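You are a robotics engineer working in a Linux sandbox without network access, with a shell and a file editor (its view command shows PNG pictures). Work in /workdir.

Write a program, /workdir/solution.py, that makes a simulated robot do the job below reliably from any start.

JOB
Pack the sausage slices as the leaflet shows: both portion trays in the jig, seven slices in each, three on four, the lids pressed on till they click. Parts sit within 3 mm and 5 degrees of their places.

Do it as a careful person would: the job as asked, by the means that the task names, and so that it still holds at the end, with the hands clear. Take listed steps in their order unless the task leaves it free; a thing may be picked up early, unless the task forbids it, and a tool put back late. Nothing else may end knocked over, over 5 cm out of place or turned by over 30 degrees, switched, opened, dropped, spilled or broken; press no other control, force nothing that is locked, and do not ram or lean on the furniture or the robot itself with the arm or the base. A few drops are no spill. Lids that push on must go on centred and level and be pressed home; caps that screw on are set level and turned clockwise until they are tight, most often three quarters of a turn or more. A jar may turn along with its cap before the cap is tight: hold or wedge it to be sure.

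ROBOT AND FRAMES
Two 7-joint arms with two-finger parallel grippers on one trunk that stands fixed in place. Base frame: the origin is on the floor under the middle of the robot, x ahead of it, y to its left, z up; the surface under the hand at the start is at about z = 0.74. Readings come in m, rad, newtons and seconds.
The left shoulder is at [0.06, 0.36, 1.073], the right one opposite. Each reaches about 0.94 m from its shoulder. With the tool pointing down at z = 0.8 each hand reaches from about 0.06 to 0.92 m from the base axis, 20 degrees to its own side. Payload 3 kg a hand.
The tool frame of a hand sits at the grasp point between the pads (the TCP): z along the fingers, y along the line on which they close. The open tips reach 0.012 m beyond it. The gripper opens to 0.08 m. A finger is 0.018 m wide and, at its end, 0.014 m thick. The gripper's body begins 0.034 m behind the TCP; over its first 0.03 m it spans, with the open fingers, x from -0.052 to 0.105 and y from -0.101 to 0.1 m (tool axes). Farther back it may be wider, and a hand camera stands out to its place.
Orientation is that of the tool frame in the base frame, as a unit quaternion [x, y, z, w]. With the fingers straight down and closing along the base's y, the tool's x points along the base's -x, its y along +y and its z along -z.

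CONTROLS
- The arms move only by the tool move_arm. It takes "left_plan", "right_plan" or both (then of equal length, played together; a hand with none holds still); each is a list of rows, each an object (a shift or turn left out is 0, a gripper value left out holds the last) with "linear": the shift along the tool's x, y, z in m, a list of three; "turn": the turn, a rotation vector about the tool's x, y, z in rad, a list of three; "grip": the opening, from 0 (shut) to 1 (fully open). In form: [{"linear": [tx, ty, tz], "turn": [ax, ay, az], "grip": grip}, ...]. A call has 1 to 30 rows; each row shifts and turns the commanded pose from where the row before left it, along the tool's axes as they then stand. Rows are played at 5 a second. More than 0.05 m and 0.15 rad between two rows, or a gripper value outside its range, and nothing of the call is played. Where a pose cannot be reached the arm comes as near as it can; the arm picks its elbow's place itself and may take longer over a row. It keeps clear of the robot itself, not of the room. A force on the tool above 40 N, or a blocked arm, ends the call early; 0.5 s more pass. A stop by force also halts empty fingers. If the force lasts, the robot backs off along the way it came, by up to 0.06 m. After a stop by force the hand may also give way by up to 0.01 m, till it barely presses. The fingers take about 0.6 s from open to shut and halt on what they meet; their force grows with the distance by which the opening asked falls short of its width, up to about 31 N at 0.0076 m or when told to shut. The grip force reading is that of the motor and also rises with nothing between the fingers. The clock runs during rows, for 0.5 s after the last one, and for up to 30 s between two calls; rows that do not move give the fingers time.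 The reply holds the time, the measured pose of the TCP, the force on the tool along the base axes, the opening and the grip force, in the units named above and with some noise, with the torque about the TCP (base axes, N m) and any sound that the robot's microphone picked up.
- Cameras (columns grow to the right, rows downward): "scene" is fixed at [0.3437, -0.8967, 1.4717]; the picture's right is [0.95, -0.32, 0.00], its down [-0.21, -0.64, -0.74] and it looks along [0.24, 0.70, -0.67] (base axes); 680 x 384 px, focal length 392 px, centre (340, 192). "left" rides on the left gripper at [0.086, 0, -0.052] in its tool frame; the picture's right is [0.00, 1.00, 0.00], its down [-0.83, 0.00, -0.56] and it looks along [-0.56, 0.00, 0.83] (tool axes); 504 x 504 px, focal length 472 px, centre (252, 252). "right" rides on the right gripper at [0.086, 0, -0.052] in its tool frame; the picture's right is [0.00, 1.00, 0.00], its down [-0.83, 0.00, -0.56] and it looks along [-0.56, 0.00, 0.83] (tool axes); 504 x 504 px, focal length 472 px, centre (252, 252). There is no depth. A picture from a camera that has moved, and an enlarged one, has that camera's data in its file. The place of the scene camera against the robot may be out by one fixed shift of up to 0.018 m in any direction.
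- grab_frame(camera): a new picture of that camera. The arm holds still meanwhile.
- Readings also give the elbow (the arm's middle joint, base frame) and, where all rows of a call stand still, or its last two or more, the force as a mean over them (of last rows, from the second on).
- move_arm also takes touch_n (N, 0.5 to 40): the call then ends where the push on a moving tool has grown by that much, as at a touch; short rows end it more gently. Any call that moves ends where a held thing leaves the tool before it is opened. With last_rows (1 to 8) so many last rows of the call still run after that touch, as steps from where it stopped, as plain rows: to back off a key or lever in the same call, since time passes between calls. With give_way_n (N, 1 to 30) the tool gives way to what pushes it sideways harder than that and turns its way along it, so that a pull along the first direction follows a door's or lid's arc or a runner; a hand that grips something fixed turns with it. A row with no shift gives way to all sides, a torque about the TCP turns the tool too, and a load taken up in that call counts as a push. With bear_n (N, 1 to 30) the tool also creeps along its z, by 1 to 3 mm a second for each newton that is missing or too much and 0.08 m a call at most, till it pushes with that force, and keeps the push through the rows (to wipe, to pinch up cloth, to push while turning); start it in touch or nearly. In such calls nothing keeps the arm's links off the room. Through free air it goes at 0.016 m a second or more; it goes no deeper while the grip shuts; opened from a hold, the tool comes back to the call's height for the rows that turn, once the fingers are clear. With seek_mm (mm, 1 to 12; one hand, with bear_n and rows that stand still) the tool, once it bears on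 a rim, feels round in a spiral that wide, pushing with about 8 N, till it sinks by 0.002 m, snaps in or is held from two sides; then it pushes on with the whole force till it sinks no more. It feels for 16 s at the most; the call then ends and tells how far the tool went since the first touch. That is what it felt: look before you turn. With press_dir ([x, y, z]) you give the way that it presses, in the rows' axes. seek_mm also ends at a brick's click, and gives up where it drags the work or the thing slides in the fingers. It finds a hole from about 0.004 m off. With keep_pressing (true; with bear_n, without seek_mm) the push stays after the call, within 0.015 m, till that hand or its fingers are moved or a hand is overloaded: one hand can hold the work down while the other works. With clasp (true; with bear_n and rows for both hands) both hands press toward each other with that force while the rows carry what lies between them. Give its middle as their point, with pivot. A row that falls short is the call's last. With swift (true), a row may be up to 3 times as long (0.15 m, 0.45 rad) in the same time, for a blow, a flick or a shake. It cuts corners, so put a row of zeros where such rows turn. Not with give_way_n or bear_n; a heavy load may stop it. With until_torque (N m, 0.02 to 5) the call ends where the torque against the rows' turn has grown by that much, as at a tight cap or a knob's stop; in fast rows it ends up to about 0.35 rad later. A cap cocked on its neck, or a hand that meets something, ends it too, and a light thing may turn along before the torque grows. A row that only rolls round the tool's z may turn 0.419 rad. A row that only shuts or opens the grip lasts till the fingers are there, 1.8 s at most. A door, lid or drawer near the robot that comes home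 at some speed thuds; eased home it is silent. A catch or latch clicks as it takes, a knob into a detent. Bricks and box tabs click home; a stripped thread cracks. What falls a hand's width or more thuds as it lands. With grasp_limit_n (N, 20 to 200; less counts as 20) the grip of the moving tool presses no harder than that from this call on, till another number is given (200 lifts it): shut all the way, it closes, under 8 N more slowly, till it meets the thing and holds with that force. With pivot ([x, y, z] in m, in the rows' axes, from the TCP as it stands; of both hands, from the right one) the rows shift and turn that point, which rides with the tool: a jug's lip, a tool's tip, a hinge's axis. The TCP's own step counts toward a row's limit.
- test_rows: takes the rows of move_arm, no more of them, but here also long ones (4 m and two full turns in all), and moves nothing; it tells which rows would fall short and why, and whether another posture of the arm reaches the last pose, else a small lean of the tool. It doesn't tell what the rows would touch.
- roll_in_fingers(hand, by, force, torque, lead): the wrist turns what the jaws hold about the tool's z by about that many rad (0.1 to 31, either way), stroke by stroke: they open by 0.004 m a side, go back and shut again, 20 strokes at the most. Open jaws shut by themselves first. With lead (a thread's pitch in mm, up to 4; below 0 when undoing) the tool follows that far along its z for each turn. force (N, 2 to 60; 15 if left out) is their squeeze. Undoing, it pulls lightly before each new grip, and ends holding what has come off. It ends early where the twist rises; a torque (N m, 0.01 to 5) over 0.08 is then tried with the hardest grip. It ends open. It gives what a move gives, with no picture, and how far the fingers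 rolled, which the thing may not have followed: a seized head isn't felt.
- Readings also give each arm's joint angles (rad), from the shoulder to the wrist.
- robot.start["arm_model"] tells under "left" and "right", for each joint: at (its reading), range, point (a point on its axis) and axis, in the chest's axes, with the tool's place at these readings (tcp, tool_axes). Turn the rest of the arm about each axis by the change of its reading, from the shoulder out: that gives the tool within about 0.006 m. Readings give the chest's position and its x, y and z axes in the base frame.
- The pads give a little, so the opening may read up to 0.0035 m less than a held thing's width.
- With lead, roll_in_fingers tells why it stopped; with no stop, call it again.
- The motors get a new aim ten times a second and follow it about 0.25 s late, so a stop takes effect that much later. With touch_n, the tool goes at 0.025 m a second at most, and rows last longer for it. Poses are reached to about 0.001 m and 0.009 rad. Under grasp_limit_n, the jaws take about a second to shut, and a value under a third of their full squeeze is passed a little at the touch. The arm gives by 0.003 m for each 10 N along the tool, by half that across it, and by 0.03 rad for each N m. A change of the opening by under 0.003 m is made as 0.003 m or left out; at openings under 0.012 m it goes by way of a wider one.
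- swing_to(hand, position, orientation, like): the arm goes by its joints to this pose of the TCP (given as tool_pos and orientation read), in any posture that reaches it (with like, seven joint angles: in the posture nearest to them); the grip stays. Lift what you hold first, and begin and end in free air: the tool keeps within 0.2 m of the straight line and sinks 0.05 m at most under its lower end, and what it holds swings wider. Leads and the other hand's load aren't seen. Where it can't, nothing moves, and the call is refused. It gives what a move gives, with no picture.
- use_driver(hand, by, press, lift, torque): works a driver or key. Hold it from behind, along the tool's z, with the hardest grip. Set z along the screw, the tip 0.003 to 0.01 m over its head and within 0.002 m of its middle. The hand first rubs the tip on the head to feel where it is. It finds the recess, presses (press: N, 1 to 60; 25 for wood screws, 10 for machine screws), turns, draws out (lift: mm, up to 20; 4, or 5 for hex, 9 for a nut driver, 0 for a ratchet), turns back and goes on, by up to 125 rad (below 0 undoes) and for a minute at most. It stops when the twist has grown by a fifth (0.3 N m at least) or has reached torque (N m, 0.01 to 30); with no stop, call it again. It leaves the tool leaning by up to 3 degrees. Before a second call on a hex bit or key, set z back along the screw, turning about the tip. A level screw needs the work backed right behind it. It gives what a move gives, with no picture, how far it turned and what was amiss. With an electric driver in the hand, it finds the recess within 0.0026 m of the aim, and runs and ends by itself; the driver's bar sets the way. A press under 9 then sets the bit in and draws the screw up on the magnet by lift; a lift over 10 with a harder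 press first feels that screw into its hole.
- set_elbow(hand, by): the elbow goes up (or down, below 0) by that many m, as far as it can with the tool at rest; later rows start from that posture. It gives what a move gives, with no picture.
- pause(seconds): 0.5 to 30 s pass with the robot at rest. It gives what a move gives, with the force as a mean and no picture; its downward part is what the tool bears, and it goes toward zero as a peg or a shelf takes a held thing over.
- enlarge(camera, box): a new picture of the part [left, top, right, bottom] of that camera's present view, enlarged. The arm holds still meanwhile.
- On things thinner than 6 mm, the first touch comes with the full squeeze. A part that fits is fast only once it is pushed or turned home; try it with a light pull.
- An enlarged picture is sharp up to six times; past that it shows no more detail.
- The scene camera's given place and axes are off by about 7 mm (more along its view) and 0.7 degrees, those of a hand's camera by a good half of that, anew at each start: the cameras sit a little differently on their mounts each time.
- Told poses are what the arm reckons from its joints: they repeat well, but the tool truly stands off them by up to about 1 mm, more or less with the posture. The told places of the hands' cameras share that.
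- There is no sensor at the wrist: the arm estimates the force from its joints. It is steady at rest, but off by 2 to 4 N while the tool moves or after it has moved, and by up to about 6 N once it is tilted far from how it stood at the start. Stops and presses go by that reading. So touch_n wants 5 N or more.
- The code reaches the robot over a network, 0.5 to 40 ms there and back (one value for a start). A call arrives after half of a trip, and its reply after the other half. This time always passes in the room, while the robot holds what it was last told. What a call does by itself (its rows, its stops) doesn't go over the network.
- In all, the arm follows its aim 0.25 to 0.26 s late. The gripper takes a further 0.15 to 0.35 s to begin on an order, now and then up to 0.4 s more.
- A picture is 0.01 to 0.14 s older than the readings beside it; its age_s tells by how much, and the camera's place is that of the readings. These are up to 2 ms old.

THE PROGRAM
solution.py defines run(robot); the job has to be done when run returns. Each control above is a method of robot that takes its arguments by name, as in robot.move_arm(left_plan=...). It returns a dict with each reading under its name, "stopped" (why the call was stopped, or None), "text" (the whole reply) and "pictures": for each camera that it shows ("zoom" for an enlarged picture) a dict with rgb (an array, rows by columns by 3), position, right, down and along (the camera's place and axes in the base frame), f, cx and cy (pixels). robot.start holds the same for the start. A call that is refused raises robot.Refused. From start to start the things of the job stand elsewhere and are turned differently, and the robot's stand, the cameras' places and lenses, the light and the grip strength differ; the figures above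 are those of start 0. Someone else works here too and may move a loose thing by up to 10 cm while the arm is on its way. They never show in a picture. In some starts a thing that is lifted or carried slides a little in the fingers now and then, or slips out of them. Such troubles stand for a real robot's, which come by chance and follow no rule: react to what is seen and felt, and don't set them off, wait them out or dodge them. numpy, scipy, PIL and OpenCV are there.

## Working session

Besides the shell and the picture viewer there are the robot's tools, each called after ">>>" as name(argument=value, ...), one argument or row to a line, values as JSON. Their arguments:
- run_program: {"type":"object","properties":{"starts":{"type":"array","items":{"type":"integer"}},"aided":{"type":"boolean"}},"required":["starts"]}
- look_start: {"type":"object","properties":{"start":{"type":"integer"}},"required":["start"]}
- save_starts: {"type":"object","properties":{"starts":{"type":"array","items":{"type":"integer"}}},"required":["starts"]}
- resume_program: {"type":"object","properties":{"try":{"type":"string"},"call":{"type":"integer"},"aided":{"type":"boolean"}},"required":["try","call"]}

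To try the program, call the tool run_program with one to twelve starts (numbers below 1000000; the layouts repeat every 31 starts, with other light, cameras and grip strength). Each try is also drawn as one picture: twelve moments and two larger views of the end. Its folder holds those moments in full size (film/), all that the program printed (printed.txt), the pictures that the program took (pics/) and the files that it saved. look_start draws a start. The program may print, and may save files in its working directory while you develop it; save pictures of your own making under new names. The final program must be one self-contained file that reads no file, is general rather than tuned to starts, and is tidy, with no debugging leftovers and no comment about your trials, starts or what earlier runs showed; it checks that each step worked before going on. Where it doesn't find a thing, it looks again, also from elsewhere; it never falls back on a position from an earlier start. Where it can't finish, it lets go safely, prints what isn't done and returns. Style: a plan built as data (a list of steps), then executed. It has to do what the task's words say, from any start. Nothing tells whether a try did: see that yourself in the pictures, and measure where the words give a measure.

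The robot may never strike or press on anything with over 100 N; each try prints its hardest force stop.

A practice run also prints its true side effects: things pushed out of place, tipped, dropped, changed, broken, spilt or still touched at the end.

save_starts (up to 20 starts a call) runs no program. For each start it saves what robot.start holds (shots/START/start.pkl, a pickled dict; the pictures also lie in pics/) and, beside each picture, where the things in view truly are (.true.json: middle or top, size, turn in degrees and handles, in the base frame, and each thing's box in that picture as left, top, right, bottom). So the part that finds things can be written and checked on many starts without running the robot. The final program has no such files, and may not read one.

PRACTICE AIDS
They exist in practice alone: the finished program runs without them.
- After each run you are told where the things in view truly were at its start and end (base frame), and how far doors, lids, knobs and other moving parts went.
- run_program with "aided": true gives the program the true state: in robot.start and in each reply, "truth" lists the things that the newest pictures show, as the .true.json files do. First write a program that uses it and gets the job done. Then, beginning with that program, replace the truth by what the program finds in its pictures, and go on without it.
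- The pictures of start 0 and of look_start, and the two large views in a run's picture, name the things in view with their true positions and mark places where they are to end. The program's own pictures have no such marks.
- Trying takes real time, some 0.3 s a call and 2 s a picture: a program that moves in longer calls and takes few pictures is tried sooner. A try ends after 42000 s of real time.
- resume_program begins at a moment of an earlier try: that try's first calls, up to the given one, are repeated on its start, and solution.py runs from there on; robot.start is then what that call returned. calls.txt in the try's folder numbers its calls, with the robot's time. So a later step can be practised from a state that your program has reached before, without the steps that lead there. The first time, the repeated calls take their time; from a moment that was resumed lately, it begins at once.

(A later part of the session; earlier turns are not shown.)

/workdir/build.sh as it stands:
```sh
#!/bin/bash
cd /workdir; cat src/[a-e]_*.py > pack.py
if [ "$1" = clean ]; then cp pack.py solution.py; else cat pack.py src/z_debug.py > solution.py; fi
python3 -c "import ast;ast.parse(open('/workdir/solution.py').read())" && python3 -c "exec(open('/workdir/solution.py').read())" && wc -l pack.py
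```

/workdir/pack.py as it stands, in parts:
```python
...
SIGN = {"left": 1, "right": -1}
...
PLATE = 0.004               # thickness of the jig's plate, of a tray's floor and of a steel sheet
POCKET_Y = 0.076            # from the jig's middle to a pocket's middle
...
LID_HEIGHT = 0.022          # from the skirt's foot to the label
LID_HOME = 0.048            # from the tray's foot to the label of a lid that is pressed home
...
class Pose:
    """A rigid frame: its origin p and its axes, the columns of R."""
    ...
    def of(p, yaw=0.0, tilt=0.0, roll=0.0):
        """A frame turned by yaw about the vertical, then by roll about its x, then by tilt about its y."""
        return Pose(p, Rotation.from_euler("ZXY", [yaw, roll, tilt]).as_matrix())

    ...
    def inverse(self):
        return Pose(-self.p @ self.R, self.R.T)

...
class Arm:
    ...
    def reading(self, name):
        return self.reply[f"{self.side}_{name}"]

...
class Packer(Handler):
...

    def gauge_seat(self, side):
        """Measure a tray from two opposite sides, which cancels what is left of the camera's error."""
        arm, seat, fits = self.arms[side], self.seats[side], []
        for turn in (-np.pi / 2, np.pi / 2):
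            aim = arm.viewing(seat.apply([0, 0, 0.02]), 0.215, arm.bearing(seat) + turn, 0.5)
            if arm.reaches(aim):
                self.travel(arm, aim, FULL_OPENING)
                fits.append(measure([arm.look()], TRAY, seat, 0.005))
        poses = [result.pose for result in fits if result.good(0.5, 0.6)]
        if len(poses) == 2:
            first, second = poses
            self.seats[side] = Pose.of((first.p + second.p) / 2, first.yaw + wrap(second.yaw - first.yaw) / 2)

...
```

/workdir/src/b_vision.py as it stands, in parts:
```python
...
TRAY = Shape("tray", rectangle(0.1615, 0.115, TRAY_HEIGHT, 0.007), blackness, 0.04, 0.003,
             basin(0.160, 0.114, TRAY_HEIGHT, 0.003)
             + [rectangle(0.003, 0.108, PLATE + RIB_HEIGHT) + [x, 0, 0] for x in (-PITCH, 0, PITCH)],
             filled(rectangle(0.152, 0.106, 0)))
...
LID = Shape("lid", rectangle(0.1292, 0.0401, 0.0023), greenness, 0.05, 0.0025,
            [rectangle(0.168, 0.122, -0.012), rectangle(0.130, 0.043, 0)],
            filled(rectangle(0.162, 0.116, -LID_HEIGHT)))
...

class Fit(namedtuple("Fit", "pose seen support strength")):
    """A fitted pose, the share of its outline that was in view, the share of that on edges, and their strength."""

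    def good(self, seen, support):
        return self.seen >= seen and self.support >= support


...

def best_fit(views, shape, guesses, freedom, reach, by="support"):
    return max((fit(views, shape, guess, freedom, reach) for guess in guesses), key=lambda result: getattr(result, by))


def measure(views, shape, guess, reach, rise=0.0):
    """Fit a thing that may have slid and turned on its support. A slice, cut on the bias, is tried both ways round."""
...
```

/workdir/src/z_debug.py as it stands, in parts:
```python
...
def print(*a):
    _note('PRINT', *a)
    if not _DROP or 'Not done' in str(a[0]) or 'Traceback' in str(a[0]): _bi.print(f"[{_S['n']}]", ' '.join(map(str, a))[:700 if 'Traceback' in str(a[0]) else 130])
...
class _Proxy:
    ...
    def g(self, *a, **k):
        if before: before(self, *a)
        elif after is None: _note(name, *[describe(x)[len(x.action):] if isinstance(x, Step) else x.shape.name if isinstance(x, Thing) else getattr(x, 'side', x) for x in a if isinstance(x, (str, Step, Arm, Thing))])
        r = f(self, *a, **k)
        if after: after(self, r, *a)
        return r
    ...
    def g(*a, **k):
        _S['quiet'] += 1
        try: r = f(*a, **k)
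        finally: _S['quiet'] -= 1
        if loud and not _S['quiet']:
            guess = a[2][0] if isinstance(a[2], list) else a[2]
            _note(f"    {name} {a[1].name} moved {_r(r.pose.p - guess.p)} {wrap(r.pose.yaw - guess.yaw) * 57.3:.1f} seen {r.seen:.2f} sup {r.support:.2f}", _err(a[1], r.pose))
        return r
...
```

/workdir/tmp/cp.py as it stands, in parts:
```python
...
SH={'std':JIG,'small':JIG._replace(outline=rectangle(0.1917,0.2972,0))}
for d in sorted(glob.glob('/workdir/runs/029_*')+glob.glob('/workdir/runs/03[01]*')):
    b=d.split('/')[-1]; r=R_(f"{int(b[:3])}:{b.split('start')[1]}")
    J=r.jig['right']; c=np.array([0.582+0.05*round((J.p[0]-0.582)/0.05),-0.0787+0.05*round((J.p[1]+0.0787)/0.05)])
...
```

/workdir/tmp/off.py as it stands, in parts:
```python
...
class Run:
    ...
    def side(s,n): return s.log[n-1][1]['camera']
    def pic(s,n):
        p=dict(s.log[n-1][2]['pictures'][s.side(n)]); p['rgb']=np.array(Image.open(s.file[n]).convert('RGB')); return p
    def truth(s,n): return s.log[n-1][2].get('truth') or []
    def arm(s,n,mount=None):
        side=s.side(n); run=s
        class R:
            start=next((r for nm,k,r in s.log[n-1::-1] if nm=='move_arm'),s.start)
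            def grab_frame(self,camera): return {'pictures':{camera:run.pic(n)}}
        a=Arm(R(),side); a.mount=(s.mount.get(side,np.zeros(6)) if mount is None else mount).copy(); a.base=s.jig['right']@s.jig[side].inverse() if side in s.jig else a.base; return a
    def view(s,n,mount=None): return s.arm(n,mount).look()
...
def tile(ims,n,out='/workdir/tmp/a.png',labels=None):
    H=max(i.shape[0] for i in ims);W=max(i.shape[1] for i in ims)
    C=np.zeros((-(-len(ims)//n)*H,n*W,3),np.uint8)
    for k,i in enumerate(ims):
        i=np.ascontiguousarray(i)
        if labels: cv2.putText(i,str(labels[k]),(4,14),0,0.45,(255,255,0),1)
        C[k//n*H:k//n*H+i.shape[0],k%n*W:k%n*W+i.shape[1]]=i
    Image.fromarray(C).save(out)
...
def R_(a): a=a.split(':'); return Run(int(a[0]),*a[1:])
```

View /workdir/tmp/a.png

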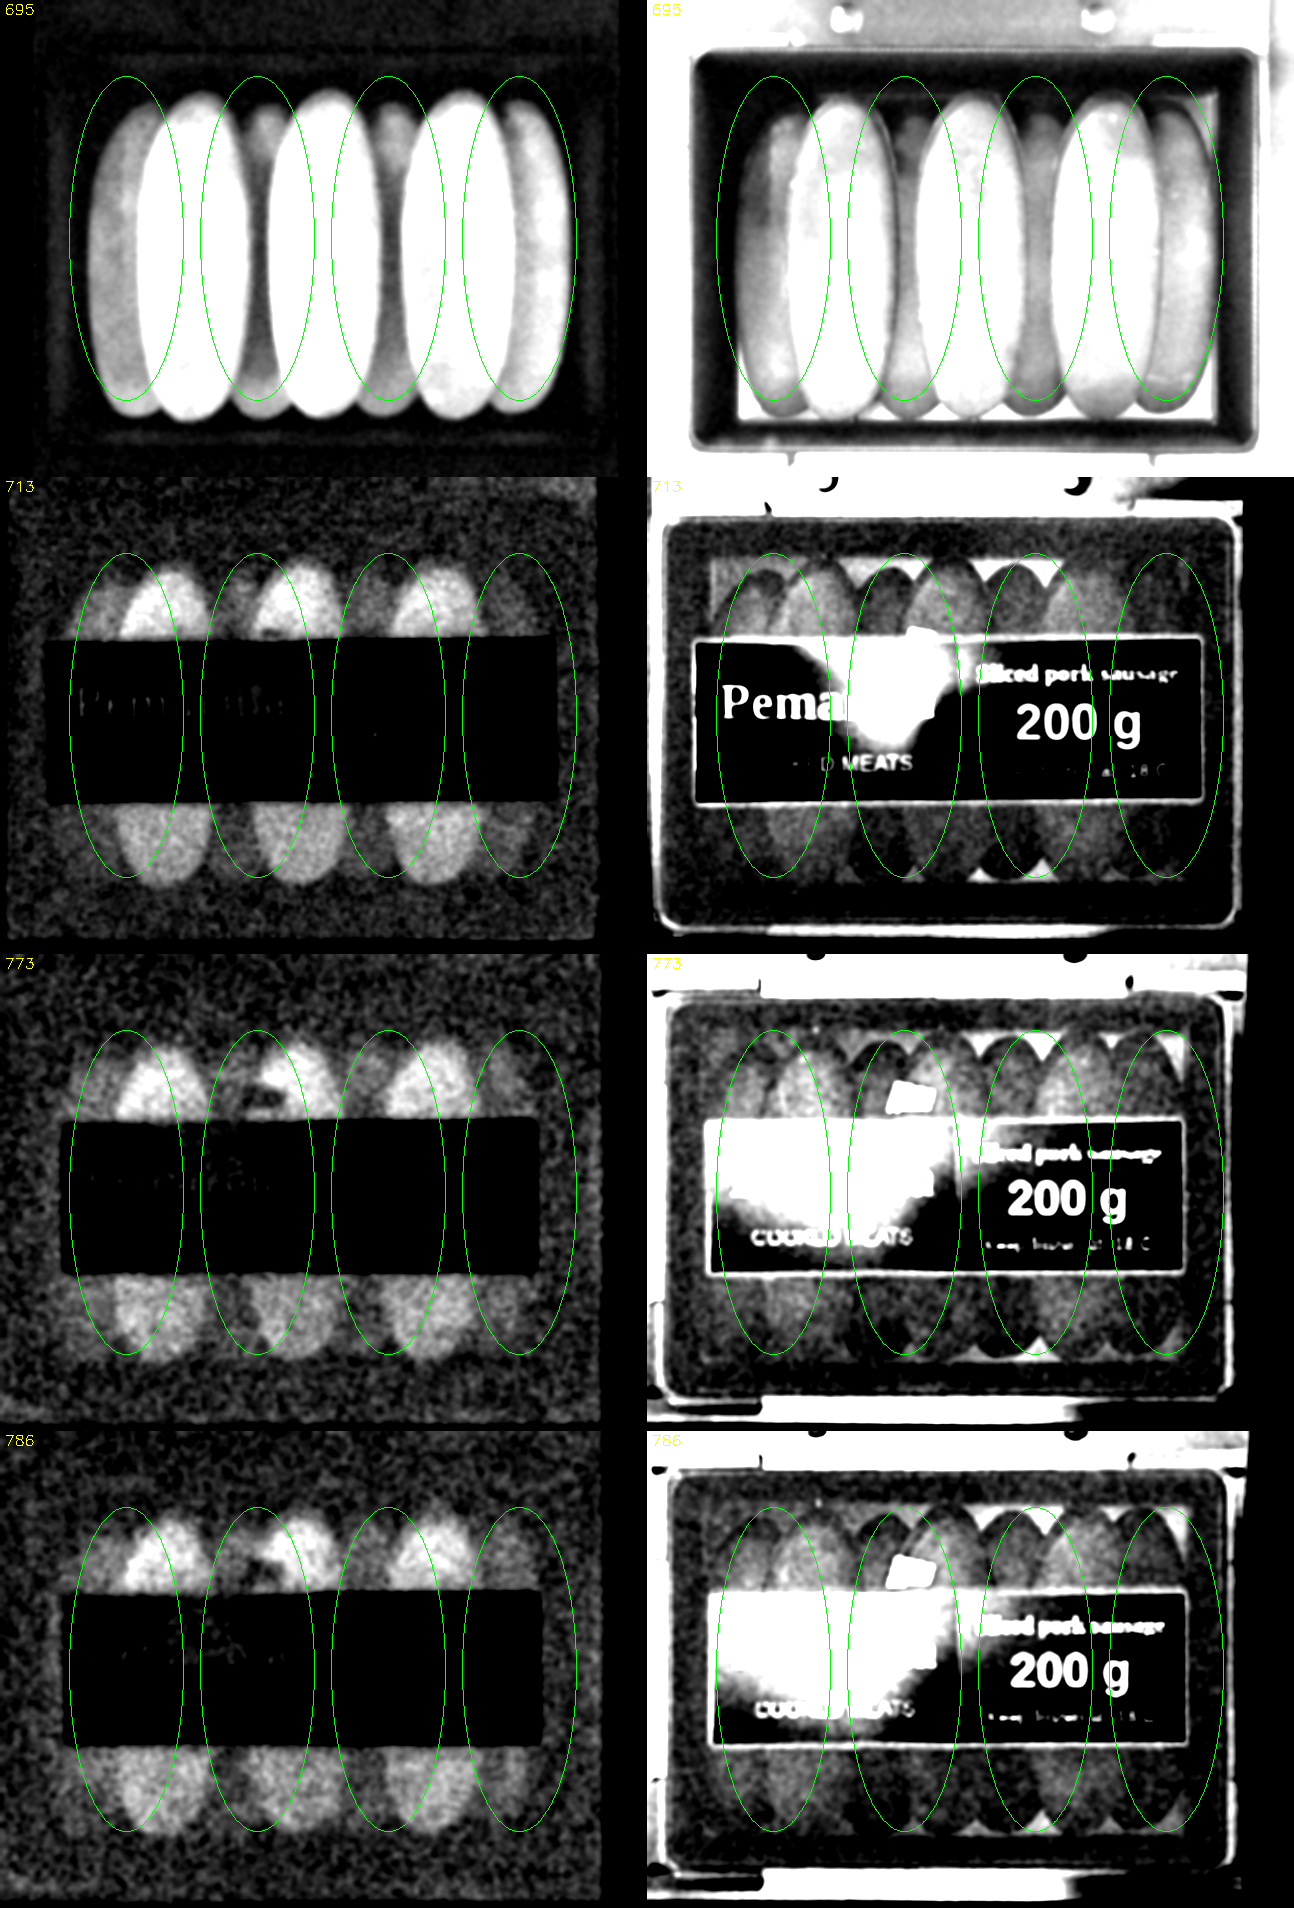

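```bash
cd /workdir && cat > solution.py <<'E'
def run(robot):
    print(robot.start["text"][:900])
E
```

```text
(no output)
```

>>> resume_program(
  try="033_start26",
  call=716,
)

```text
start 26: the program ran to its end; ended at 1194 s after 0 calls; force stops 0; side effects: none; picture: runs/034_start26/film.png
truly, at the start (base frame, m): portion tray middle [0.605, 0.113, 0.756], turned 117.0 degrees; frozen sausage slice middle [0.825, 0.302, 0.749], turned -3.0 degrees; frozen sausage slice middle [0.818, 0.241, 0.749], turned 175.0 degrees; frozen sausage slice middle [0.825, 0.18, 0.749], turned 2.0 degrees; frozen sausage slice middle [0.823, 0.119, 0.749], turned -179.0 degrees; frozen sausage slice middle [0.82, 0.058, 0.749], turned 3.0 degrees; frozen sausage slice middle [0.823, -0.003, 0.749], turned 175.0 degrees; frozen sausage slice middle [0.822, -0.064, 0.749], turned -5.0 degrees; portion tray middle [0.572, -0.369, 0.756], turned -86.0 degrees; frozen sausage slice middle [0.818, -0.193, 0.749], turned 6.0 degrees; frozen sausage slice middle [0.817, -0.254, 0.749], turned -174.0 degrees; frozen sausage slice middle [0.821, -0.315, 0.749], turned 2.0 degrees; frozen sausage slice middle [0.83, -0.376, 0.749], turned -178.0 degrees; frozen sausage slice middle [0.829, -0.437, 0.749], turned -1.0 degrees; frozen sausage slice middle [0.835, -0.498, 0.749], turned -177.0 degrees; frozen sausage slice middle [0.831, -0.559, 0.749], turned 5.0 degrees
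truly, at the end (base frame, m): portion tray middle [0.631, -0.053, 0.76], turned 90.0 degrees; frozen sausage slice middle [0.612, -0.052, 0.753], turned -89.0 degrees; frozen sausage slice middle [0.574, -0.052, 0.753], turned -90.0 degrees; frozen sausage slice middle [0.689, -0.053, 0.753], turned -90.0 degrees; frozen sausage slice middle [0.65, -0.052, 0.753], turned -90.0 degrees; frozen sausage slice middle [0.593, -0.052, 0.764], turned -89.0 degrees; frozen sausage slice middle [0.67, -0.052, 0.764], turned -89.0 degrees; frozen sausage slice middle [0.631, -0.052, 0.764], turned -90.0 degrees; portion tray middle [0.63, -0.206, 0.76], turned -90.0 degrees; frozen sausage slice middle [0.67, -0.204, 0.764], turned -91.0 degrees; frozen sausage slice middle [0.689, -0.204, 0.753], turned -90.0 degrees; frozen sausage slice middle [0.57, -0.208, 0.753], turned -93.0 degrees; frozen sausage slice middle [0.611, -0.207, 0.753], turned -90.0 degrees; frozen sausage slice middle [0.65, -0.205, 0.753], turned -90.0 degrees; frozen sausage slice middle [0.591, -0.206, 0.764], turned -90.0 degrees; frozen sausage slice middle [0.63, -0.205, 0.764], turned -89.0 degrees
taken
```

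>>> resume_program(
  try="033_start26",
  call=658,
)

```text
start 26: the program ran to its end; ended at 1093 s after 0 calls; force stops 0; side effects: none; picture: runs/035_start26/film.png
truly, at the start (base frame, m): portion tray middle [0.605, 0.113, 0.756], turned 117.0 degrees; frozen sausage slice middle [0.825, 0.302, 0.749], turned -3.0 degrees; frozen sausage slice middle [0.818, 0.241, 0.749], turned 175.0 degrees; frozen sausage slice middle [0.825, 0.18, 0.749], turned 2.0 degrees; frozen sausage slice middle [0.823, 0.119, 0.749], turned -179.0 degrees; frozen sausage slice middle [0.82, 0.058, 0.749], turned 3.0 degrees; frozen sausage slice middle [0.823, -0.003, 0.749], turned 175.0 degrees; frozen sausage slice middle [0.822, -0.064, 0.749], turned -5.0 degrees; portion tray middle [0.572, -0.369, 0.756], turned -86.0 degrees; frozen sausage slice middle [0.818, -0.193, 0.749], turned 6.0 degrees; frozen sausage slice middle [0.817, -0.254, 0.749], turned -174.0 degrees; frozen sausage slice middle [0.821, -0.315, 0.749], turned 2.0 degrees; frozen sausage slice middle [0.83, -0.376, 0.749], turned -178.0 degrees; frozen sausage slice middle [0.829, -0.437, 0.749], turned -1.0 degrees; frozen sausage slice middle [0.835, -0.498, 0.749], turned -177.0 degrees; frozen sausage slice middle [0.831, -0.559, 0.749], turned 5.0 degrees
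truly, at the end (base frame, m): portion tray middle [0.632, -0.053, 0.76], turned 90.0 degrees; frozen sausage slice middle [0.613, -0.052, 0.753], turned -90.0 degrees; frozen sausage slice middle [0.575, -0.052, 0.753], turned -90.0 degrees; frozen sausage slice middle [0.69, -0.053, 0.753], turned -90.0 degrees; frozen sausage slice middle [0.651, -0.052, 0.753], turned -90.0 degrees; frozen sausage slice middle [0.593, -0.052, 0.764], turned -89.0 degrees; frozen sausage slice middle [0.67, -0.053, 0.764], turned -90.0 degrees; frozen sausage slice middle [0.632, -0.052, 0.764], turned -90.0 degrees; portion tray middle [0.63, -0.206, 0.76], turned -90.0 degrees; frozen sausage slice middle [0.67, -0.205, 0.764], turned -91.0 degrees; frozen sausage slice middle [0.689, -0.204, 0.753], turned -90.0 degrees; frozen sausage slice middle [0.57, -0.208, 0.753], turned -93.0 degrees; frozen sausage slice middle [0.611, -0.207, 0.753], turned -90.0 degrees; frozen sausage slice middle [0.65, -0.205, 0.753], turned -90.0 degrees; frozen sausage slice middle [0.591, -0.206, 0.764], turned -90.0 degrees; frozen sausage slice middle [0.63, -0.205, 0.764], turned -89.0 degrees
taken
```

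>>> resume_program(
  try="033_start26",
  call=640,
)

```text
start 26: the program ran to its end; ended at 1064 s after 0 calls; force stops 0; side effects: none; picture: runs/036_start26/film.png
truly, at the start (base frame, m): portion tray middle [0.605, 0.113, 0.756], turned 117.0 degrees; frozen sausage slice middle [0.825, 0.302, 0.749], turned -3.0 degrees; frozen sausage slice middle [0.818, 0.241, 0.749], turned 175.0 degrees; frozen sausage slice middle [0.825, 0.18, 0.749], turned 2.0 degrees; frozen sausage slice middle [0.823, 0.119, 0.749], turned -179.0 degrees; frozen sausage slice middle [0.82, 0.058, 0.749], turned 3.0 degrees; frozen sausage slice middle [0.823, -0.003, 0.749], turned 175.0 degrees; frozen sausage slice middle [0.822, -0.064, 0.749], turned -5.0 degrees; portion tray middle [0.572, -0.369, 0.756], turned -86.0 degrees; frozen sausage slice middle [0.818, -0.193, 0.749], turned 6.0 degrees; frozen sausage slice middle [0.817, -0.254, 0.749], turned -174.0 degrees; frozen sausage slice middle [0.821, -0.315, 0.749], turned 2.0 degrees; frozen sausage slice middle [0.83, -0.376, 0.749], turned -178.0 degrees; frozen sausage slice middle [0.829, -0.437, 0.749], turned -1.0 degrees; frozen sausage slice middle [0.835, -0.498, 0.749], turned -177.0 degrees; frozen sausage slice middle [0.831, -0.559, 0.749], turned 5.0 degrees
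truly, at the end (base frame, m): portion tray middle [0.632, -0.053, 0.76], turned 90.0 degrees; frozen sausage slice middle [0.613, -0.052, 0.753], turned -90.0 degrees; frozen sausage slice middle [0.575, -0.052, 0.753], turned -90.0 degrees; frozen sausage slice middle [0.69, -0.053, 0.753], turned -90.0 degrees; frozen sausage slice middle [0.651, -0.052, 0.753], turned -90.0 degrees; frozen sausage slice middle [0.593, -0.052, 0.764], turned -89.0 degrees; frozen sausage slice middle [0.67, -0.053, 0.764], turned -90.0 degrees; frozen sausage slice middle [0.632, -0.052, 0.764], turned -90.0 degrees; portion tray middle [0.632, -0.205, 0.76], turned -90.0 degrees; frozen sausage slice middle [0.67, -0.204, 0.764], turned -91.0 degrees; frozen sausage slice middle [0.69, -0.204, 0.753], turned -90.0 degrees; frozen sausage slice middle [0.576, -0.206, 0.753], turned -90.0 degrees; frozen sausage slice middle [0.613, -0.206, 0.753], turned -90.0 degrees; frozen sausage slice middle [0.65, -0.205, 0.753], turned -91.0 degrees; frozen sausage slice middle [0.593, -0.205, 0.764], turned -90.0 degrees; frozen sausage slice middle [0.631, -0.204, 0.764], turned -90.0 degrees
taken
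```

```bash
cd /workdir && cat > solution.py <<'E'
def run(robot):
    print("\n".join(l for l in robot.start["text"].split("\n") if not l.startswith(("left", "chest", "truth")))[:1200])
    robot.grab_frame(camera="right")
    robot.enlarge(camera="scene", box=[260, 130, 420, 260])
E
grep -n "set_lid right" -A22 runs/031_start3[1-6]/notes.txt | grep -v "gauge\|measure tray" | cut -c14-230 | grep -A5 "in hand" | head -60
```

```text
(no output)
```

>>> resume_program(
  try="033_start26",
  call=654,
)

```text
start 26: the program ran to its end; ended at 1088 s after 2 calls; force stops 0; side effects: sp lid is still touched; picture: runs/037_start26/film.png
truly, at the start (base frame, m): portion tray middle [0.605, 0.113, 0.756], turned 117.0 degrees; frozen sausage slice middle [0.825, 0.302, 0.749], turned -3.0 degrees; frozen sausage slice middle [0.818, 0.241, 0.749], turned 175.0 degrees; frozen sausage slice middle [0.825, 0.18, 0.749], turned 2.0 degrees; frozen sausage slice middle [0.823, 0.119, 0.749], turned -179.0 degrees; frozen sausage slice middle [0.82, 0.058, 0.749], turned 3.0 degrees; frozen sausage slice middle [0.823, -0.003, 0.749], turned 175.0 degrees; frozen sausage slice middle [0.822, -0.064, 0.749], turned -5.0 degrees; portion tray middle [0.572, -0.369, 0.756], turned -86.0 degrees; frozen sausage slice middle [0.818, -0.193, 0.749], turned 6.0 degrees; frozen sausage slice middle [0.817, -0.254, 0.749], turned -174.0 degrees; frozen sausage slice middle [0.821, -0.315, 0.749], turned 2.0 degrees; frozen sausage slice middle [0.83, -0.376, 0.749], turned -178.0 degrees; frozen sausage slice middle [0.829, -0.437, 0.749], turned -1.0 degrees; frozen sausage slice middle [0.835, -0.498, 0.749], turned -177.0 degrees; frozen sausage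 slice middle [0.831, -0.559, 0.749], turned 5.0 degrees
truly, at the end (base frame, m): portion tray middle [0.632, -0.053, 0.76], turned 90.0 degrees; frozen sausage slice middle [0.613, -0.052, 0.753], turned -90.0 degrees; frozen sausage slice middle [0.575, -0.052, 0.753], turned -90.0 degrees; frozen sausage slice middle [0.593, -0.052, 0.764], turned -89.0 degrees; frozen sausage slice middle [0.632, -0.052, 0.764], turned -90.0 degrees; portion tray middle [0.63, -0.206, 0.76], turned -90.0 degrees; frozen sausage slice middle [0.67, -0.205, 0.764], turned -91.0 degrees; frozen sausage slice middle [0.689, -0.204, 0.753], turned -90.0 degrees; frozen sausage slice middle [0.57, -0.208, 0.753], turned -93.0 degrees; frozen sausage slice middle [0.611, -0.207, 0.753], turned -90.0 degrees; frozen sausage slice middle [0.591, -0.206, 0.764], turned -90.0 degrees; frozen sausage slice middle [0.63, -0.205, 0.764], turned -89.0 degrees; tray lid middle [0.488, 0.313, 0.751], turned -8.0 degrees; tray lid middle [0.63, -0.206, 0.783], turned -89.0 degrees; slice sheet middle [0.826, -0.376, 0.746], turned -88.0 degrees; slice sheet middle [0.821, 0.119, 0.746], turned -91.0 degrees
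time_s: 1088.2
right_tool_pos: [0.6291, -0.2056, 0.7942]
right_orientation: [-0.005, 1.0, -0.001, -0.002]
right_contact_force: [0.4, 1.1, 1.9]
right_moment: [-0.09, 0.29, -0.14]
right_gripper_width: 0.0436
right_finger_force: 18.8
right_joint angles: [0.569, 0.599, -0.293, 2.042, 0.316, 0.548, 0.042]
right_elbow: [0.278, -0.2489, 1.2898]
right joints allow a turn about the tool's z of: [2.443, -4.538]
```

>>> resume_program(
  try="033_start26",
  call=653,
)

```text
start 26: the program ran to its end; ended at 1087 s after 2 calls; force stops 0; side effects: sp lid is still touched; picture: runs/038_start26/film.png
truly, at the start (base frame, m): portion tray middle [0.605, 0.113, 0.756], turned 117.0 degrees; frozen sausage slice middle [0.825, 0.302, 0.749], turned -3.0 degrees; frozen sausage slice middle [0.818, 0.241, 0.749], turned 175.0 degrees; frozen sausage slice middle [0.825, 0.18, 0.749], turned 2.0 degrees; frozen sausage slice middle [0.823, 0.119, 0.749], turned -179.0 degrees; frozen sausage slice middle [0.82, 0.058, 0.749], turned 3.0 degrees; frozen sausage slice middle [0.823, -0.003, 0.749], turned 175.0 degrees; frozen sausage slice middle [0.822, -0.064, 0.749], turned -5.0 degrees; portion tray middle [0.572, -0.369, 0.756], turned -86.0 degrees; frozen sausage slice middle [0.818, -0.193, 0.749], turned 6.0 degrees; frozen sausage slice middle [0.817, -0.254, 0.749], turned -174.0 degrees; frozen sausage slice middle [0.821, -0.315, 0.749], turned 2.0 degrees; frozen sausage slice middle [0.83, -0.376, 0.749], turned -178.0 degrees; frozen sausage slice middle [0.829, -0.437, 0.749], turned -1.0 degrees; frozen sausage slice middle [0.835, -0.498, 0.749], turned -177.0 degrees; frozen sausage slice middle [0.831, -0.559, 0.749], turned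 5.0 degrees
truly, at the end (base frame, m): portion tray middle [0.632, -0.053, 0.76], turned 90.0 degrees; frozen sausage slice middle [0.613, -0.052, 0.753], turned -90.0 degrees; frozen sausage slice middle [0.575, -0.052, 0.753], turned -90.0 degrees; frozen sausage slice middle [0.593, -0.052, 0.764], turned -89.0 degrees; frozen sausage slice middle [0.632, -0.052, 0.764], turned -90.0 degrees; portion tray middle [0.632, -0.205, 0.76], turned -90.0 degrees; frozen sausage slice middle [0.67, -0.204, 0.764], turned -91.0 degrees; frozen sausage slice middle [0.69, -0.204, 0.753], turned -90.0 degrees; frozen sausage slice middle [0.576, -0.206, 0.753], turned -90.0 degrees; frozen sausage slice middle [0.613, -0.206, 0.753], turned -90.0 degrees; frozen sausage slice middle [0.65, -0.205, 0.753], turned -91.0 degrees; frozen sausage slice middle [0.593, -0.205, 0.764], turned -90.0 degrees; frozen sausage slice middle [0.631, -0.204, 0.764], turned -90.0 degrees; tray lid middle [0.488, 0.313, 0.751], turned -8.0 degrees; tray lid middle [0.63, -0.206, 0.794], turned -90.0 degrees; slice sheet middle [0.826, -0.376, 0.746], turned -88.0 degrees
time_s: 1086.5
right_tool_pos: [0.6291, -0.206, 0.8056]
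right_orientation: [-0.001, 1.0, -0.001, -0.002]
right_contact_force: [0.6, 1.0, 1.4]
right_moment: [-0.11, 0.2, -0.23]
right_gripper_width: 0.0436
right_finger_force: 18.7
right_joint angles: [0.579, 0.574, -0.307, 2.047, 0.307, 0.567, 0.056]
right_elbow: [0.272, -0.2509, 1.2958]
right joints allow a turn about the tool's z of: [2.443, -4.538]
```

```bash
cd /workdir && ./build.sh clean && cd tmp && cat > lidstat.py <<'E'
from off import *
def near(T,name,p):
    c=[t for t in T if t['name']==name and np.linalg.norm(np.array(t['centre'][:2])-p[:2])<0.05]
    return c[0] if c else None
for d in sorted(glob.glob('/workdir/runs/029_*')+glob.glob('/workdir/runs/03[01]*')):
    b=d.split('/')[-1]; r=R_(f"{int(b[:3])}:{b.split('start')[1]}")
    J=r.jig['right']; side=None; g=[]
    for l in r.notes:
        w=l[7:].split()
        if w[:1]==['gauge_seat']: side=w[1]; g=[]; ing=True
        if side and w[:2]==['measure','tray'] and len(g)<2: g.append(int(l[1:5]))
        if side and w[:2]==['best_fit','lid']:
            n=int(l[1:5]); seat0=J@Pose([0,SIGN[side]*POCKET_Y,0])
            fs=[measure([r.view(k)],TRAY,seat0,0.005).pose for k in g]; seat=np.mean([f.p for f in fs],0)
            m=next(k for k in range(n+1,n+30) if r.log[k-1][1].get('touch_n')==6)
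            h=r.log[n-1][1]['camera']; a=r.arm(n); a.reply=r.log[m-2][2]; H=a.hand
            nxt=next(k for k in range(m,m+200) if r.log[k-1][0]=='grab_frame')
            t0=near(r.truth(g[-1]),'portion tray',seat); t1=near(r.truth(nxt),'portion tray',seat); L=near(r.truth(m-1),'tray lid',seat); L1=near(r.truth(nxt),'tray lid',seat)
            S0=[np.array(t['centre']) for t in r.truth(g[-1]) if 'sausage' in t['name'] and np.linalg.norm(np.array(t['centre'][:2])-seat[:2])<0.07]
            S1=[np.array(t['centre']) for t in r.truth(nxt) if 'sausage' in t['name']]
            mv=max(min(np.linalg.norm(s-q) for q in S1) for s in S0) if S0 and S1 else 0
            c=lambda t:np.array(t['centre'][:2])
            f=lambda v:str(np.round(v*1000,1)).ljust(12)
            print(b[:3],b[9:],side[0],h[0],'yaw',round(np.degrees(H.yaw)),'seat-true',f(seat[:2]-c(t0)),'2looks',f((fs[0].p-fs[1].p)[:2]),'hand-seat',f((H.p-seat)[:2]),'traymoved',f(c(t1)-c(t0)) if t1 else None,'slices',round(mv*1000,1),'lid-tray',f(c(L)-c(t0)) if L else None,l[l.index('moved'):l.index('seen')])
E
python3 lidstat.py
```

```text
1352 pack.py
029 18 r r yaw 0 seat-true [0.2 1.1]    2looks [ 0.2 -2. ]  hand-seat [0.3 0.7]    traymoved [0. 0.]      slices 1.0 lid-tray None moved [-0.2, 0.2, 0.0] -0.1 
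029 18 l l yaw 0 seat-true [-0.2  0.8]  2looks [-0.6  0.1]  hand-seat [0.8 0. ]    traymoved [0. 0.]      slices 0.0 lid-tray None moved [-0.2, 0.3, 0.1] 0.0 
029 44 r r yaw 0 seat-true [0.  0.2]    2looks [ 0.4 -1.4]  hand-seat [ 1.1 -0.1]  traymoved [0. 0.]      slices 1.0 lid-tray None moved [-1.0, 0.1, 0.0] -0.0 
029 44 l l yaw 0 seat-true [-0.2 -0.1]  2looks [-0.6 -0.7]  hand-seat [-0.2  0.3]  traymoved [0. 0.]      slices 0.0 lid-tray None moved [-0.2, -0.1, 0.1] -0.0 
030 17 r r yaw 0 seat-true [0.6 0.5]    2looks [ 0.9 -1.4]  hand-seat [-2.3  1.3]  traymoved [0. 0.]      slices 2.2 lid-tray None moved [1.9, -0.7, 0.0] 0.5 
030 17 l l yaw 0 seat-true [-0.4  1.3]  2looks [-0.2  0.2]  hand-seat [-0.8  1.2]  traymoved [0. 0.]      slices 0.0 lid-tray None moved [1.2, -0.4, 0.1] -0.2 
030 19 r r yaw 0 seat-true [ 0.9 -0.5]  2looks [-0.  -0.5]  hand-seat [-0.4  0.6]  traymoved [0. 0.]      slices 0.0 lid-tray None moved [0.2, -0.7, 0.0] -0.1 
030 19 l l yaw 0 seat-true [0.8 0.2]    2looks [-0.7 -0.6]  hand-seat [ 0.6 -0.9]  traymoved [0. 0.]      slices 1.0 lid-tray None moved [-0.4, -0.1, 0.0] 0.0 
030 43 r r yaw 180 seat-true [-0.1  0.7]  2looks [ 0.3 -1. ]  hand-seat [-0.  -0.2]  traymoved [-1.  1.]    slices 1.0 lid-tray None moved [0.2, 0.0, -0.0] 0.2 
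030 43 l l yaw 0 seat-true [-0.2  0.2]  2looks [-0.4 -0.8]  hand-seat [ 0.3 -0.3]  traymoved [ 0. -1.]    slices 1.0 lid-tray None moved [-0.7, 0.4, -0.1] 0.0 
030 46 r r yaw 0 seat-true [-0.5 -0.9]  2looks [-0.5 -0.4]  hand-seat [ 0.9 -0.1]  traymoved [ 0. -1.]    slices 1.0 lid-tray None moved [-1.5, -0.5, 0.1] 0.4 
030 46 l l yaw 0 seat-true [-0.9 -0.5]  2looks [-0.  -0.9]  hand-seat [-1.3 -0.1]  traymoved [0. 0.]      slices 1.0 lid-tray None moved [1.7, -0.2, 0.0] 0.3 
031 31 r r yaw 0 seat-true [ 0.7 -0.8]  2looks [ 1.1 -1. ]  hand-seat [ 0.6 -0.3]  traymoved [0. 0.]      slices 0.0 lid-tray None moved [-0.8, -0.3, 0.2] -0.1 
031 31 l l yaw 180 seat-true [ 0.4 -0.4]  2looks [ 0.4 -1.1]  hand-seat [-0.3  1.2]  traymoved [-1.  1.]    slices 1.0 lid-tray None moved [-0.0, -1.1, -0.1] -0.0 
031 32 r r yaw 0 seat-true [-0.2  0.3]  2looks [ 0.4 -0.6]  hand-seat [-0.4  0.1]  traymoved [ 0. -1.]    slices 1.0 lid-tray None moved [-0.1, 0.4, 0.1] -0.0 
031 32 l l yaw 0 seat-true [-0.7  0.5]  2looks [-0.3 -0.6]  hand-seat [1.6 0.2]    traymoved [0. 1.]      slices 0.0 lid-tray None moved [-1.1, 0.6, -0.0] 0.0 
031 33 r r yaw 180 seat-true [ 0.5 -0.6]  2looks [ 0.7 -1.4]  hand-seat [-2.4  0.5]  traymoved [0. 0.]      slices 1.0 lid-tray None moved [2.0, 0.9, -0.0] 0.1 
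031 33 l l yaw 1 seat-true [ 0.2 -0.4]  2looks [-0.2 -0.5]  hand-seat [-0.4 -0.3]  traymoved [0. 0.]      slices 1.0 lid-tray None moved [0.2, -0.1, 0.0] -0.1 
031 34 r r yaw 0 seat-true [1.  0.8]    2looks [ 1.  -1.3]  hand-seat [2.1 0.1]    traymoved [0. 0.]      slices 1.0 lid-tray None moved [-1.1, 0.7, 0.0] 0.1 
031 34 l l yaw 0 seat-true [0.  1.3]    2looks [-0.1 -0.3]  hand-seat [ 0.7 -0.5]  traymoved [0. 0.]      slices 0.0 lid-tray None moved [-1.1, 0.8, -0.1] -0.3 
031 35 r r yaw 0 seat-true [-0.5  0.6]  2looks [ 0.3 -1.1]  hand-seat [0.9 0.1]    traymoved [0. 0.]      slices 1.0 lid-tray None moved [-0.2, 0.3, 0.0] 0.1 
031 35 l l yaw 0 seat-true [-1.2  1.3]  2looks [-0.8 -1.2]  hand-seat [0.9 0.1]    traymoved [0. 1.]      slices 0.0 lid-tray None moved [-1.0, -0.7, -0.1] 0.1 
031 36 r r yaw 0 seat-true [-0.6  0.9]  2looks [ 0.3 -1.1]  hand-seat [-1.8 -0.6]  traymoved [0. 0.]      slices 0.0 lid-tray None moved [1.0, -0.1, -0.1] 0.2 
031 36 l l yaw 1 seat-true [-1.7  0.8]  2looks [ 0.3 -0.8]  hand-seat [ 0.2 -0.4]  traymoved [ 0. -1.]    slices 1.0 lid-tray None moved [-0.3, 0.0, 0.0] -0.4 
```

```bash
cd /workdir/tmp && cat > lidpic.py <<'E'
from off import *
ims=[np.array(Image.open(f'/workdir/runs/033_start26/pics/{n}_right.png').convert('RGB')) for n in (700,706)]; labels=['26 hover','26 held']
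for run,side in (('30:17','right'),('31:33','right'),('31:34','right'),('30:46','right'),('30:46','left')):
    r=R_(run); s=None; n=None
    for l in r.notes:
        w=l[7:].split()
        if w[:1]==['gauge_seat']: s=w[1]
        if s==side and w[:2]==['grasp',side] and n is None or (s==side and w[:2]==['measure','lid'] and False): pass
        if s==side and w[:2]==['best_fit','lid']: n=int(l[1:5])
    ims+= [r.pic(n-1 if False else max(k for k in r.file if k<n))['rgb'], r.pic(n)['rgb']]; labels+=[run+' hover',run+' held']
tile([cv2.resize(i,None,fx=0.75,fy=0.75,interpolation=cv2.INTER_AREA) for i in ims],4,labels=labels)
E
python3 lidpic.py
```

```text
(no output)
```

View /workdir/tmp/a.png

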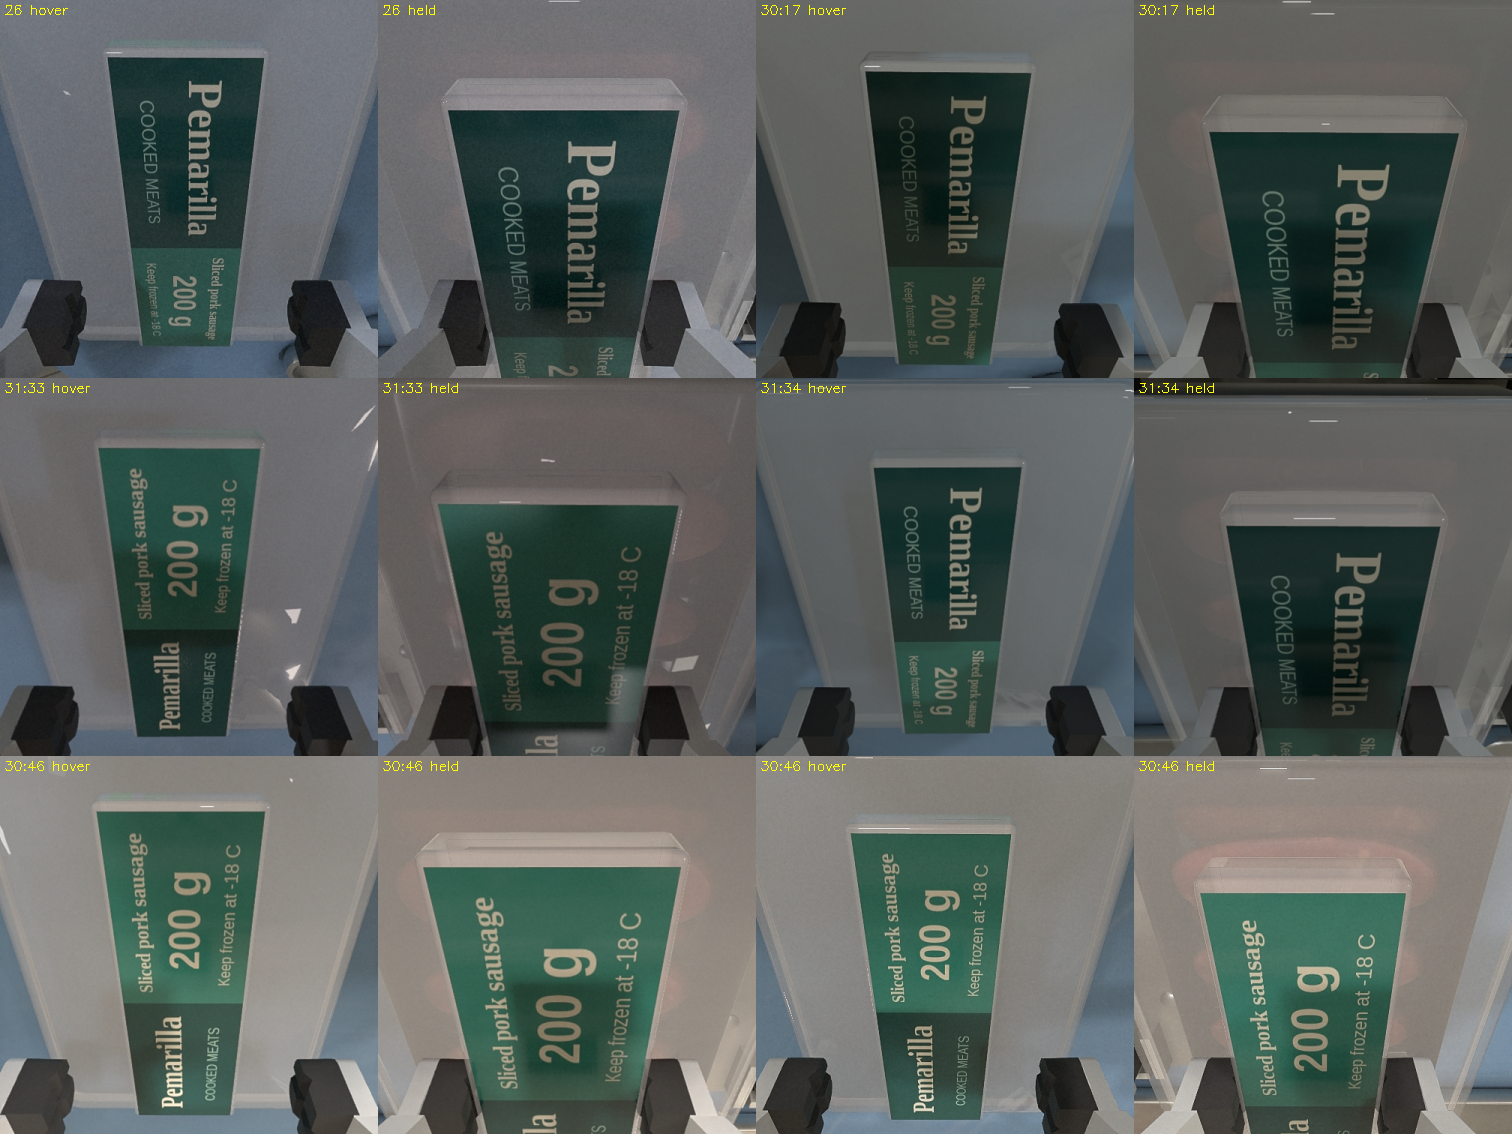

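```bash
cd /workdir/tmp && cat > lidstat2.py <<'E'
from off import *
import re
rows=[]
for d in sorted(glob.glob('/workdir/runs/029_*')+glob.glob('/workdir/runs/03[01]*')):
    b=d.split('/')[-1]; r=R_(f"{int(b[:3])}:{b.split('start')[1]}")
    J=r.jig['right']; side=None; g=[]; lids=[]
    for i,l in enumerate(r.notes):
        w=l[7:].split()
        if w[:1]==['gauge_seat']: side=w[1]; g=[]; lids=[]
        if side and w[:2]==['measure','tray'] and len(g)<2: g.append(int(l[1:5]))
        if side and w[:2]==['measure','lid']: lids.append(int(l[1:5]))
        if side and w[:1]==['grasp']: gr=l
        if side and w[:1]==['pinch']: pn=int(l[1:5])
        if side and w[:2]==['best_fit','lid']:
            n=int(l[1:5]); seat0=J@Pose([0,SIGN[side]*POCKET_Y,0])
            after=next((int(q[1:5]) for q in r.notes[i+1:i+4] if 'measure lid' in q),None)
            gp=np.array(eval(gr[gr.index('[',8):gr.index(']',8)+1]))/1000; ga=eval(gr[gr.index('] [')+2:gr.index('open')])
            guess=Pose.of([gp[0],gp[1],J.z-PLATE+LID_HEIGHT],np.radians(ga[0]))
            far=measure([r.view(lids[-2])],LID,guess,0.006).pose; nearv=measure([r.view(lids[-1])],LID,far,0.004).pose
            a=r.arm(n); a.reply=r.log[pn-1][2]; Hg=a.hand
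            m=next(k for k in range(n+1,n+30) if r.log[k-1][1].get('touch_n')==6)
            a.reply=r.log[m-1][2]; Hp=a.hand
            a=r.arm(n); H=a.hand; hold=Hg.inverse()@far
            sh=LID._replace(outline=LID.outline*[1,a.reading('gripper_width')/0.043,1])
            inh=H.inverse()@best_fit([r.view(n)],sh,[H@hold],[0.005,0.001,0.0002,0,0.003,0.03],0.006,'strength').pose
            post=Hp.inverse()@measure([r.view(after)],LID,seat0@Pose([0,0,LID_HOME]),0.01,0.004).pose if after else None
            f=lambda v:str(np.round(v*1000,1)).ljust(17)
            print(b[:3],b[9:],side[0],'gr',str(ga).ljust(20),'far',f(hold.p),'hover',f((Hg.inverse()@nearv).p),'inhand',f(inh.p),'post',f(post.p) if post else '', 'w',a.reading('gripper_width'))
            if post: rows.append([*hold.p[:2],*(Hg.inverse()@nearv).p[:2],*inh.p[:2],*post.p[:2]])
A=np.array(rows)*1000
for k,nm in enumerate(('far','hover','inhand')): e=A[:,2*k:2*k+2]-A[:,6:]; print(nm,'- post',e.mean(0),e.std(0))
E
python3 lidstat2.py
```

```text
029 18 r gr [90.0, -0.0, 0.0]    far [ 0.1 -0.2 -2.1]  hover [ 0.   0.1 -2.1]  inhand [-0.1 -0.  -2.1]  post [ 1.1  0.1 -4.2]  w 0.0432
029 18 l gr [3.0, 0.0, -0.0]     far [-0.  -0.4 -0.1]  hover [-1.5 -0.5 -0.1]  inhand [-0.9 -0.2 -0.2]  post [-0.1 -0.2 -1.5]  w 0.0377
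029 44 r gr [68.0, -0.0, -0.0]   far [-0.3  0.4  0. ]  hover [-1.7  0.2 -0. ]  inhand [-2.  -0.1  0.1]  post [-0.5  0.2 -1.7]  w 0.0431
029 44 l gr [-27.0, -1.0, -1.0]  far [ 0.1  0.3 -1.2]  hover [-0.4 -0.1 -1.2]  inhand [-0.6  0.2 -1.1]  post [ 0.   0.  -1.4]  w 0.0378
030 17 r gr [-22.0, 0.0, 0.0]    far [-0.5 -0.   0.7]  hover [ 0.5 -0.7  0.7]  inhand [0.6 0.1 0.8]     post [ 1.5  0.2 -1.3]  w 0.043
030 17 l gr [70.0, 0.0, -0.0]    far [-0.7 -0.  -0.2]  hover [-0.4  0.2 -0.2]  inhand [ 0.2 -0.8 -0.3]  post [ 1.2 -0.8 -3.9]  w 0.038
030 19 r gr [-1.0, -0.0, 0.0]    far [ 0.3 -0.3  0.8]  hover [-1.3 -0.6  0.8]  inhand [-1.2 -0.1  0.7]  post [ 0.3  0.1 -1.8]  w 0.0432
030 19 l gr [57.0, 0.0, -0.0]    far [-0.6  0.4 -0. ]  hover [-0.9  1.2  0. ]  inhand [-1.2 -0.  -0.1]  post [ 0.1 -0.1 -1.4]  w 0.0378
030 43 r gr [177.0, 0.0, 0.0]    far [ 0.6  0.1 -2.1]  hover [ 0.1  1.1 -2.1]  inhand [ 0.1  0.1 -2.1]  post [ 0.9 -0.6 -3.6]  w 0.0434
030 43 l gr [-63.0, 0.0, 0.0]    far [ 0.7 -0.1 -1.9]  hover [-0.5 -0.2 -1.9]  inhand [-0.2  0.4 -2. ]  post [ 0.5  0.1 -3.3]  w 0.0381
030 46 r gr [3.0, 0.0, 0.0]      far [-0.1  0.3 -2.1]  hover [-0.7  0.1 -2.1]  inhand [-0.9 -0.3 -2. ]  post [ 0.2 -0.6 -2.9]  w 0.0432
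030 46 l gr [-59.0, 0.0, 0.0]    far [-0.2  0.1  0.2]  hover [-0.4 -0.   0.2]  inhand [0.5 0.4 0.1]     post [ 1.8  0.6 -2.3]  w 0.0375
031 31 r gr [26.0, 0.0, -0.0]    far [ 0.1  0.4 -2. ]  hover [-1.4 -0.2 -2. ]  inhand [-0.9  0.1 -1.8]  post [ 0.3  0.1 -2.4]  w 0.043
031 31 l gr [172.0, -0.0, -0.0]  far [-0.4 -0.  -2.5]  hover [-0.9  0.9 -2.5]  inhand [-0.4  1.1 -2.6]  post [ 0.2  1.  -4.2]  w 0.0371
031 32 r gr [-28.0, 0.0, -0.0]   far [ 0.2 -0.3 -2.1]  hover [-0.4 -0.4 -2.1]  inhand [ 0.1  0.2 -2. ]  post [ 1.3  0.3 -2.7]  w 0.0432
031 32 l gr [42.0, 0.0, 0.0]     far [-0.  -0.2 -2.2]  hover [-1.  -0.4 -2.2]  inhand [-1.1  0.4 -2.2]  post [-0.1  0.9 -2.1]  w 0.038
031 33 r gr [92.0, 0.0, 0.0]     far [-0.1  0.8 -1.8]  hover [-2.   0.6 -1.8]  inhand [-2.2 -0.1 -1.8]  post [-1.1 -0.6 -3.4]  w 0.0432
031 33 l gr [-62.0, 0.0, 0.0]    far [ 0.2  0.5 -1.7]  hover [-0.3  0.6 -1.7]  inhand [ 0.5  0.4 -1.7]  post [ 1.3  0.9 -2.1]  w 0.0375
031 34 r gr [39.0, 0.0, 0.0]     far [-0.7 -0.2 -2.1]  hover [-2.4 -0.5 -2.1]  inhand [-1.8  0.5 -2.1]  post [-1.1  0.2 -3.3]  w 0.0433
031 34 l gr [60.0, 0.0, -0.0]    far [ 0.3 -0.2 -2.7]  hover [-0.2 -0.5 -2.7]  inhand [-0.7  0.6 -2.8]  post [-0.1  0.6 -3.4]  w 0.0376
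031 35 r gr [7.0, 0.0, 0.0]      far [-0.8 -0.2 -2.1]  hover [-0.9 -0.2 -2.1]  inhand [-0.8  0.1 -2.1]  post [ 0.2 -0.1 -2.9]  w 0.0432
031 35 l gr [50.0, 0.0, -0.0]    far [-0.1  1.1 -2.3]  hover [-0.3  0.7 -2.3]  inhand [-1.1  0.4 -2.4]  post [ 0.1  0.7 -4.2]  w 0.0373
031 36 r gr [-46.0, 0.0, 0.0]    far [ 0.2  0.6 -2.1]  hover [ 1.4  0.3 -2.1]  inhand [ 1.3  0.3 -2.1]  post [ 2.1 -0.6 -3.5]  w 0.0432
031 36 l gr [-13.0, 0.0, 0.0]    far [ 0.4 -0.1 -2.1]  hover [-0.3  0.1 -2.1]  inhand [ 0.1 -0.1 -2.1]  post [ 0.2 -0.5 -2.8]  w 0.0378
far - post [-0.4733  0.0272] [0.8189 0.6671]
hover - post [-1.0833 -0.0171] [0.4822 0.7791]
inhand - post [-0.9426  0.0604] [0.3199 0.3514]
```

```bash
cd /workdir && ./build.sh
```

```text
1352 pack.py
```

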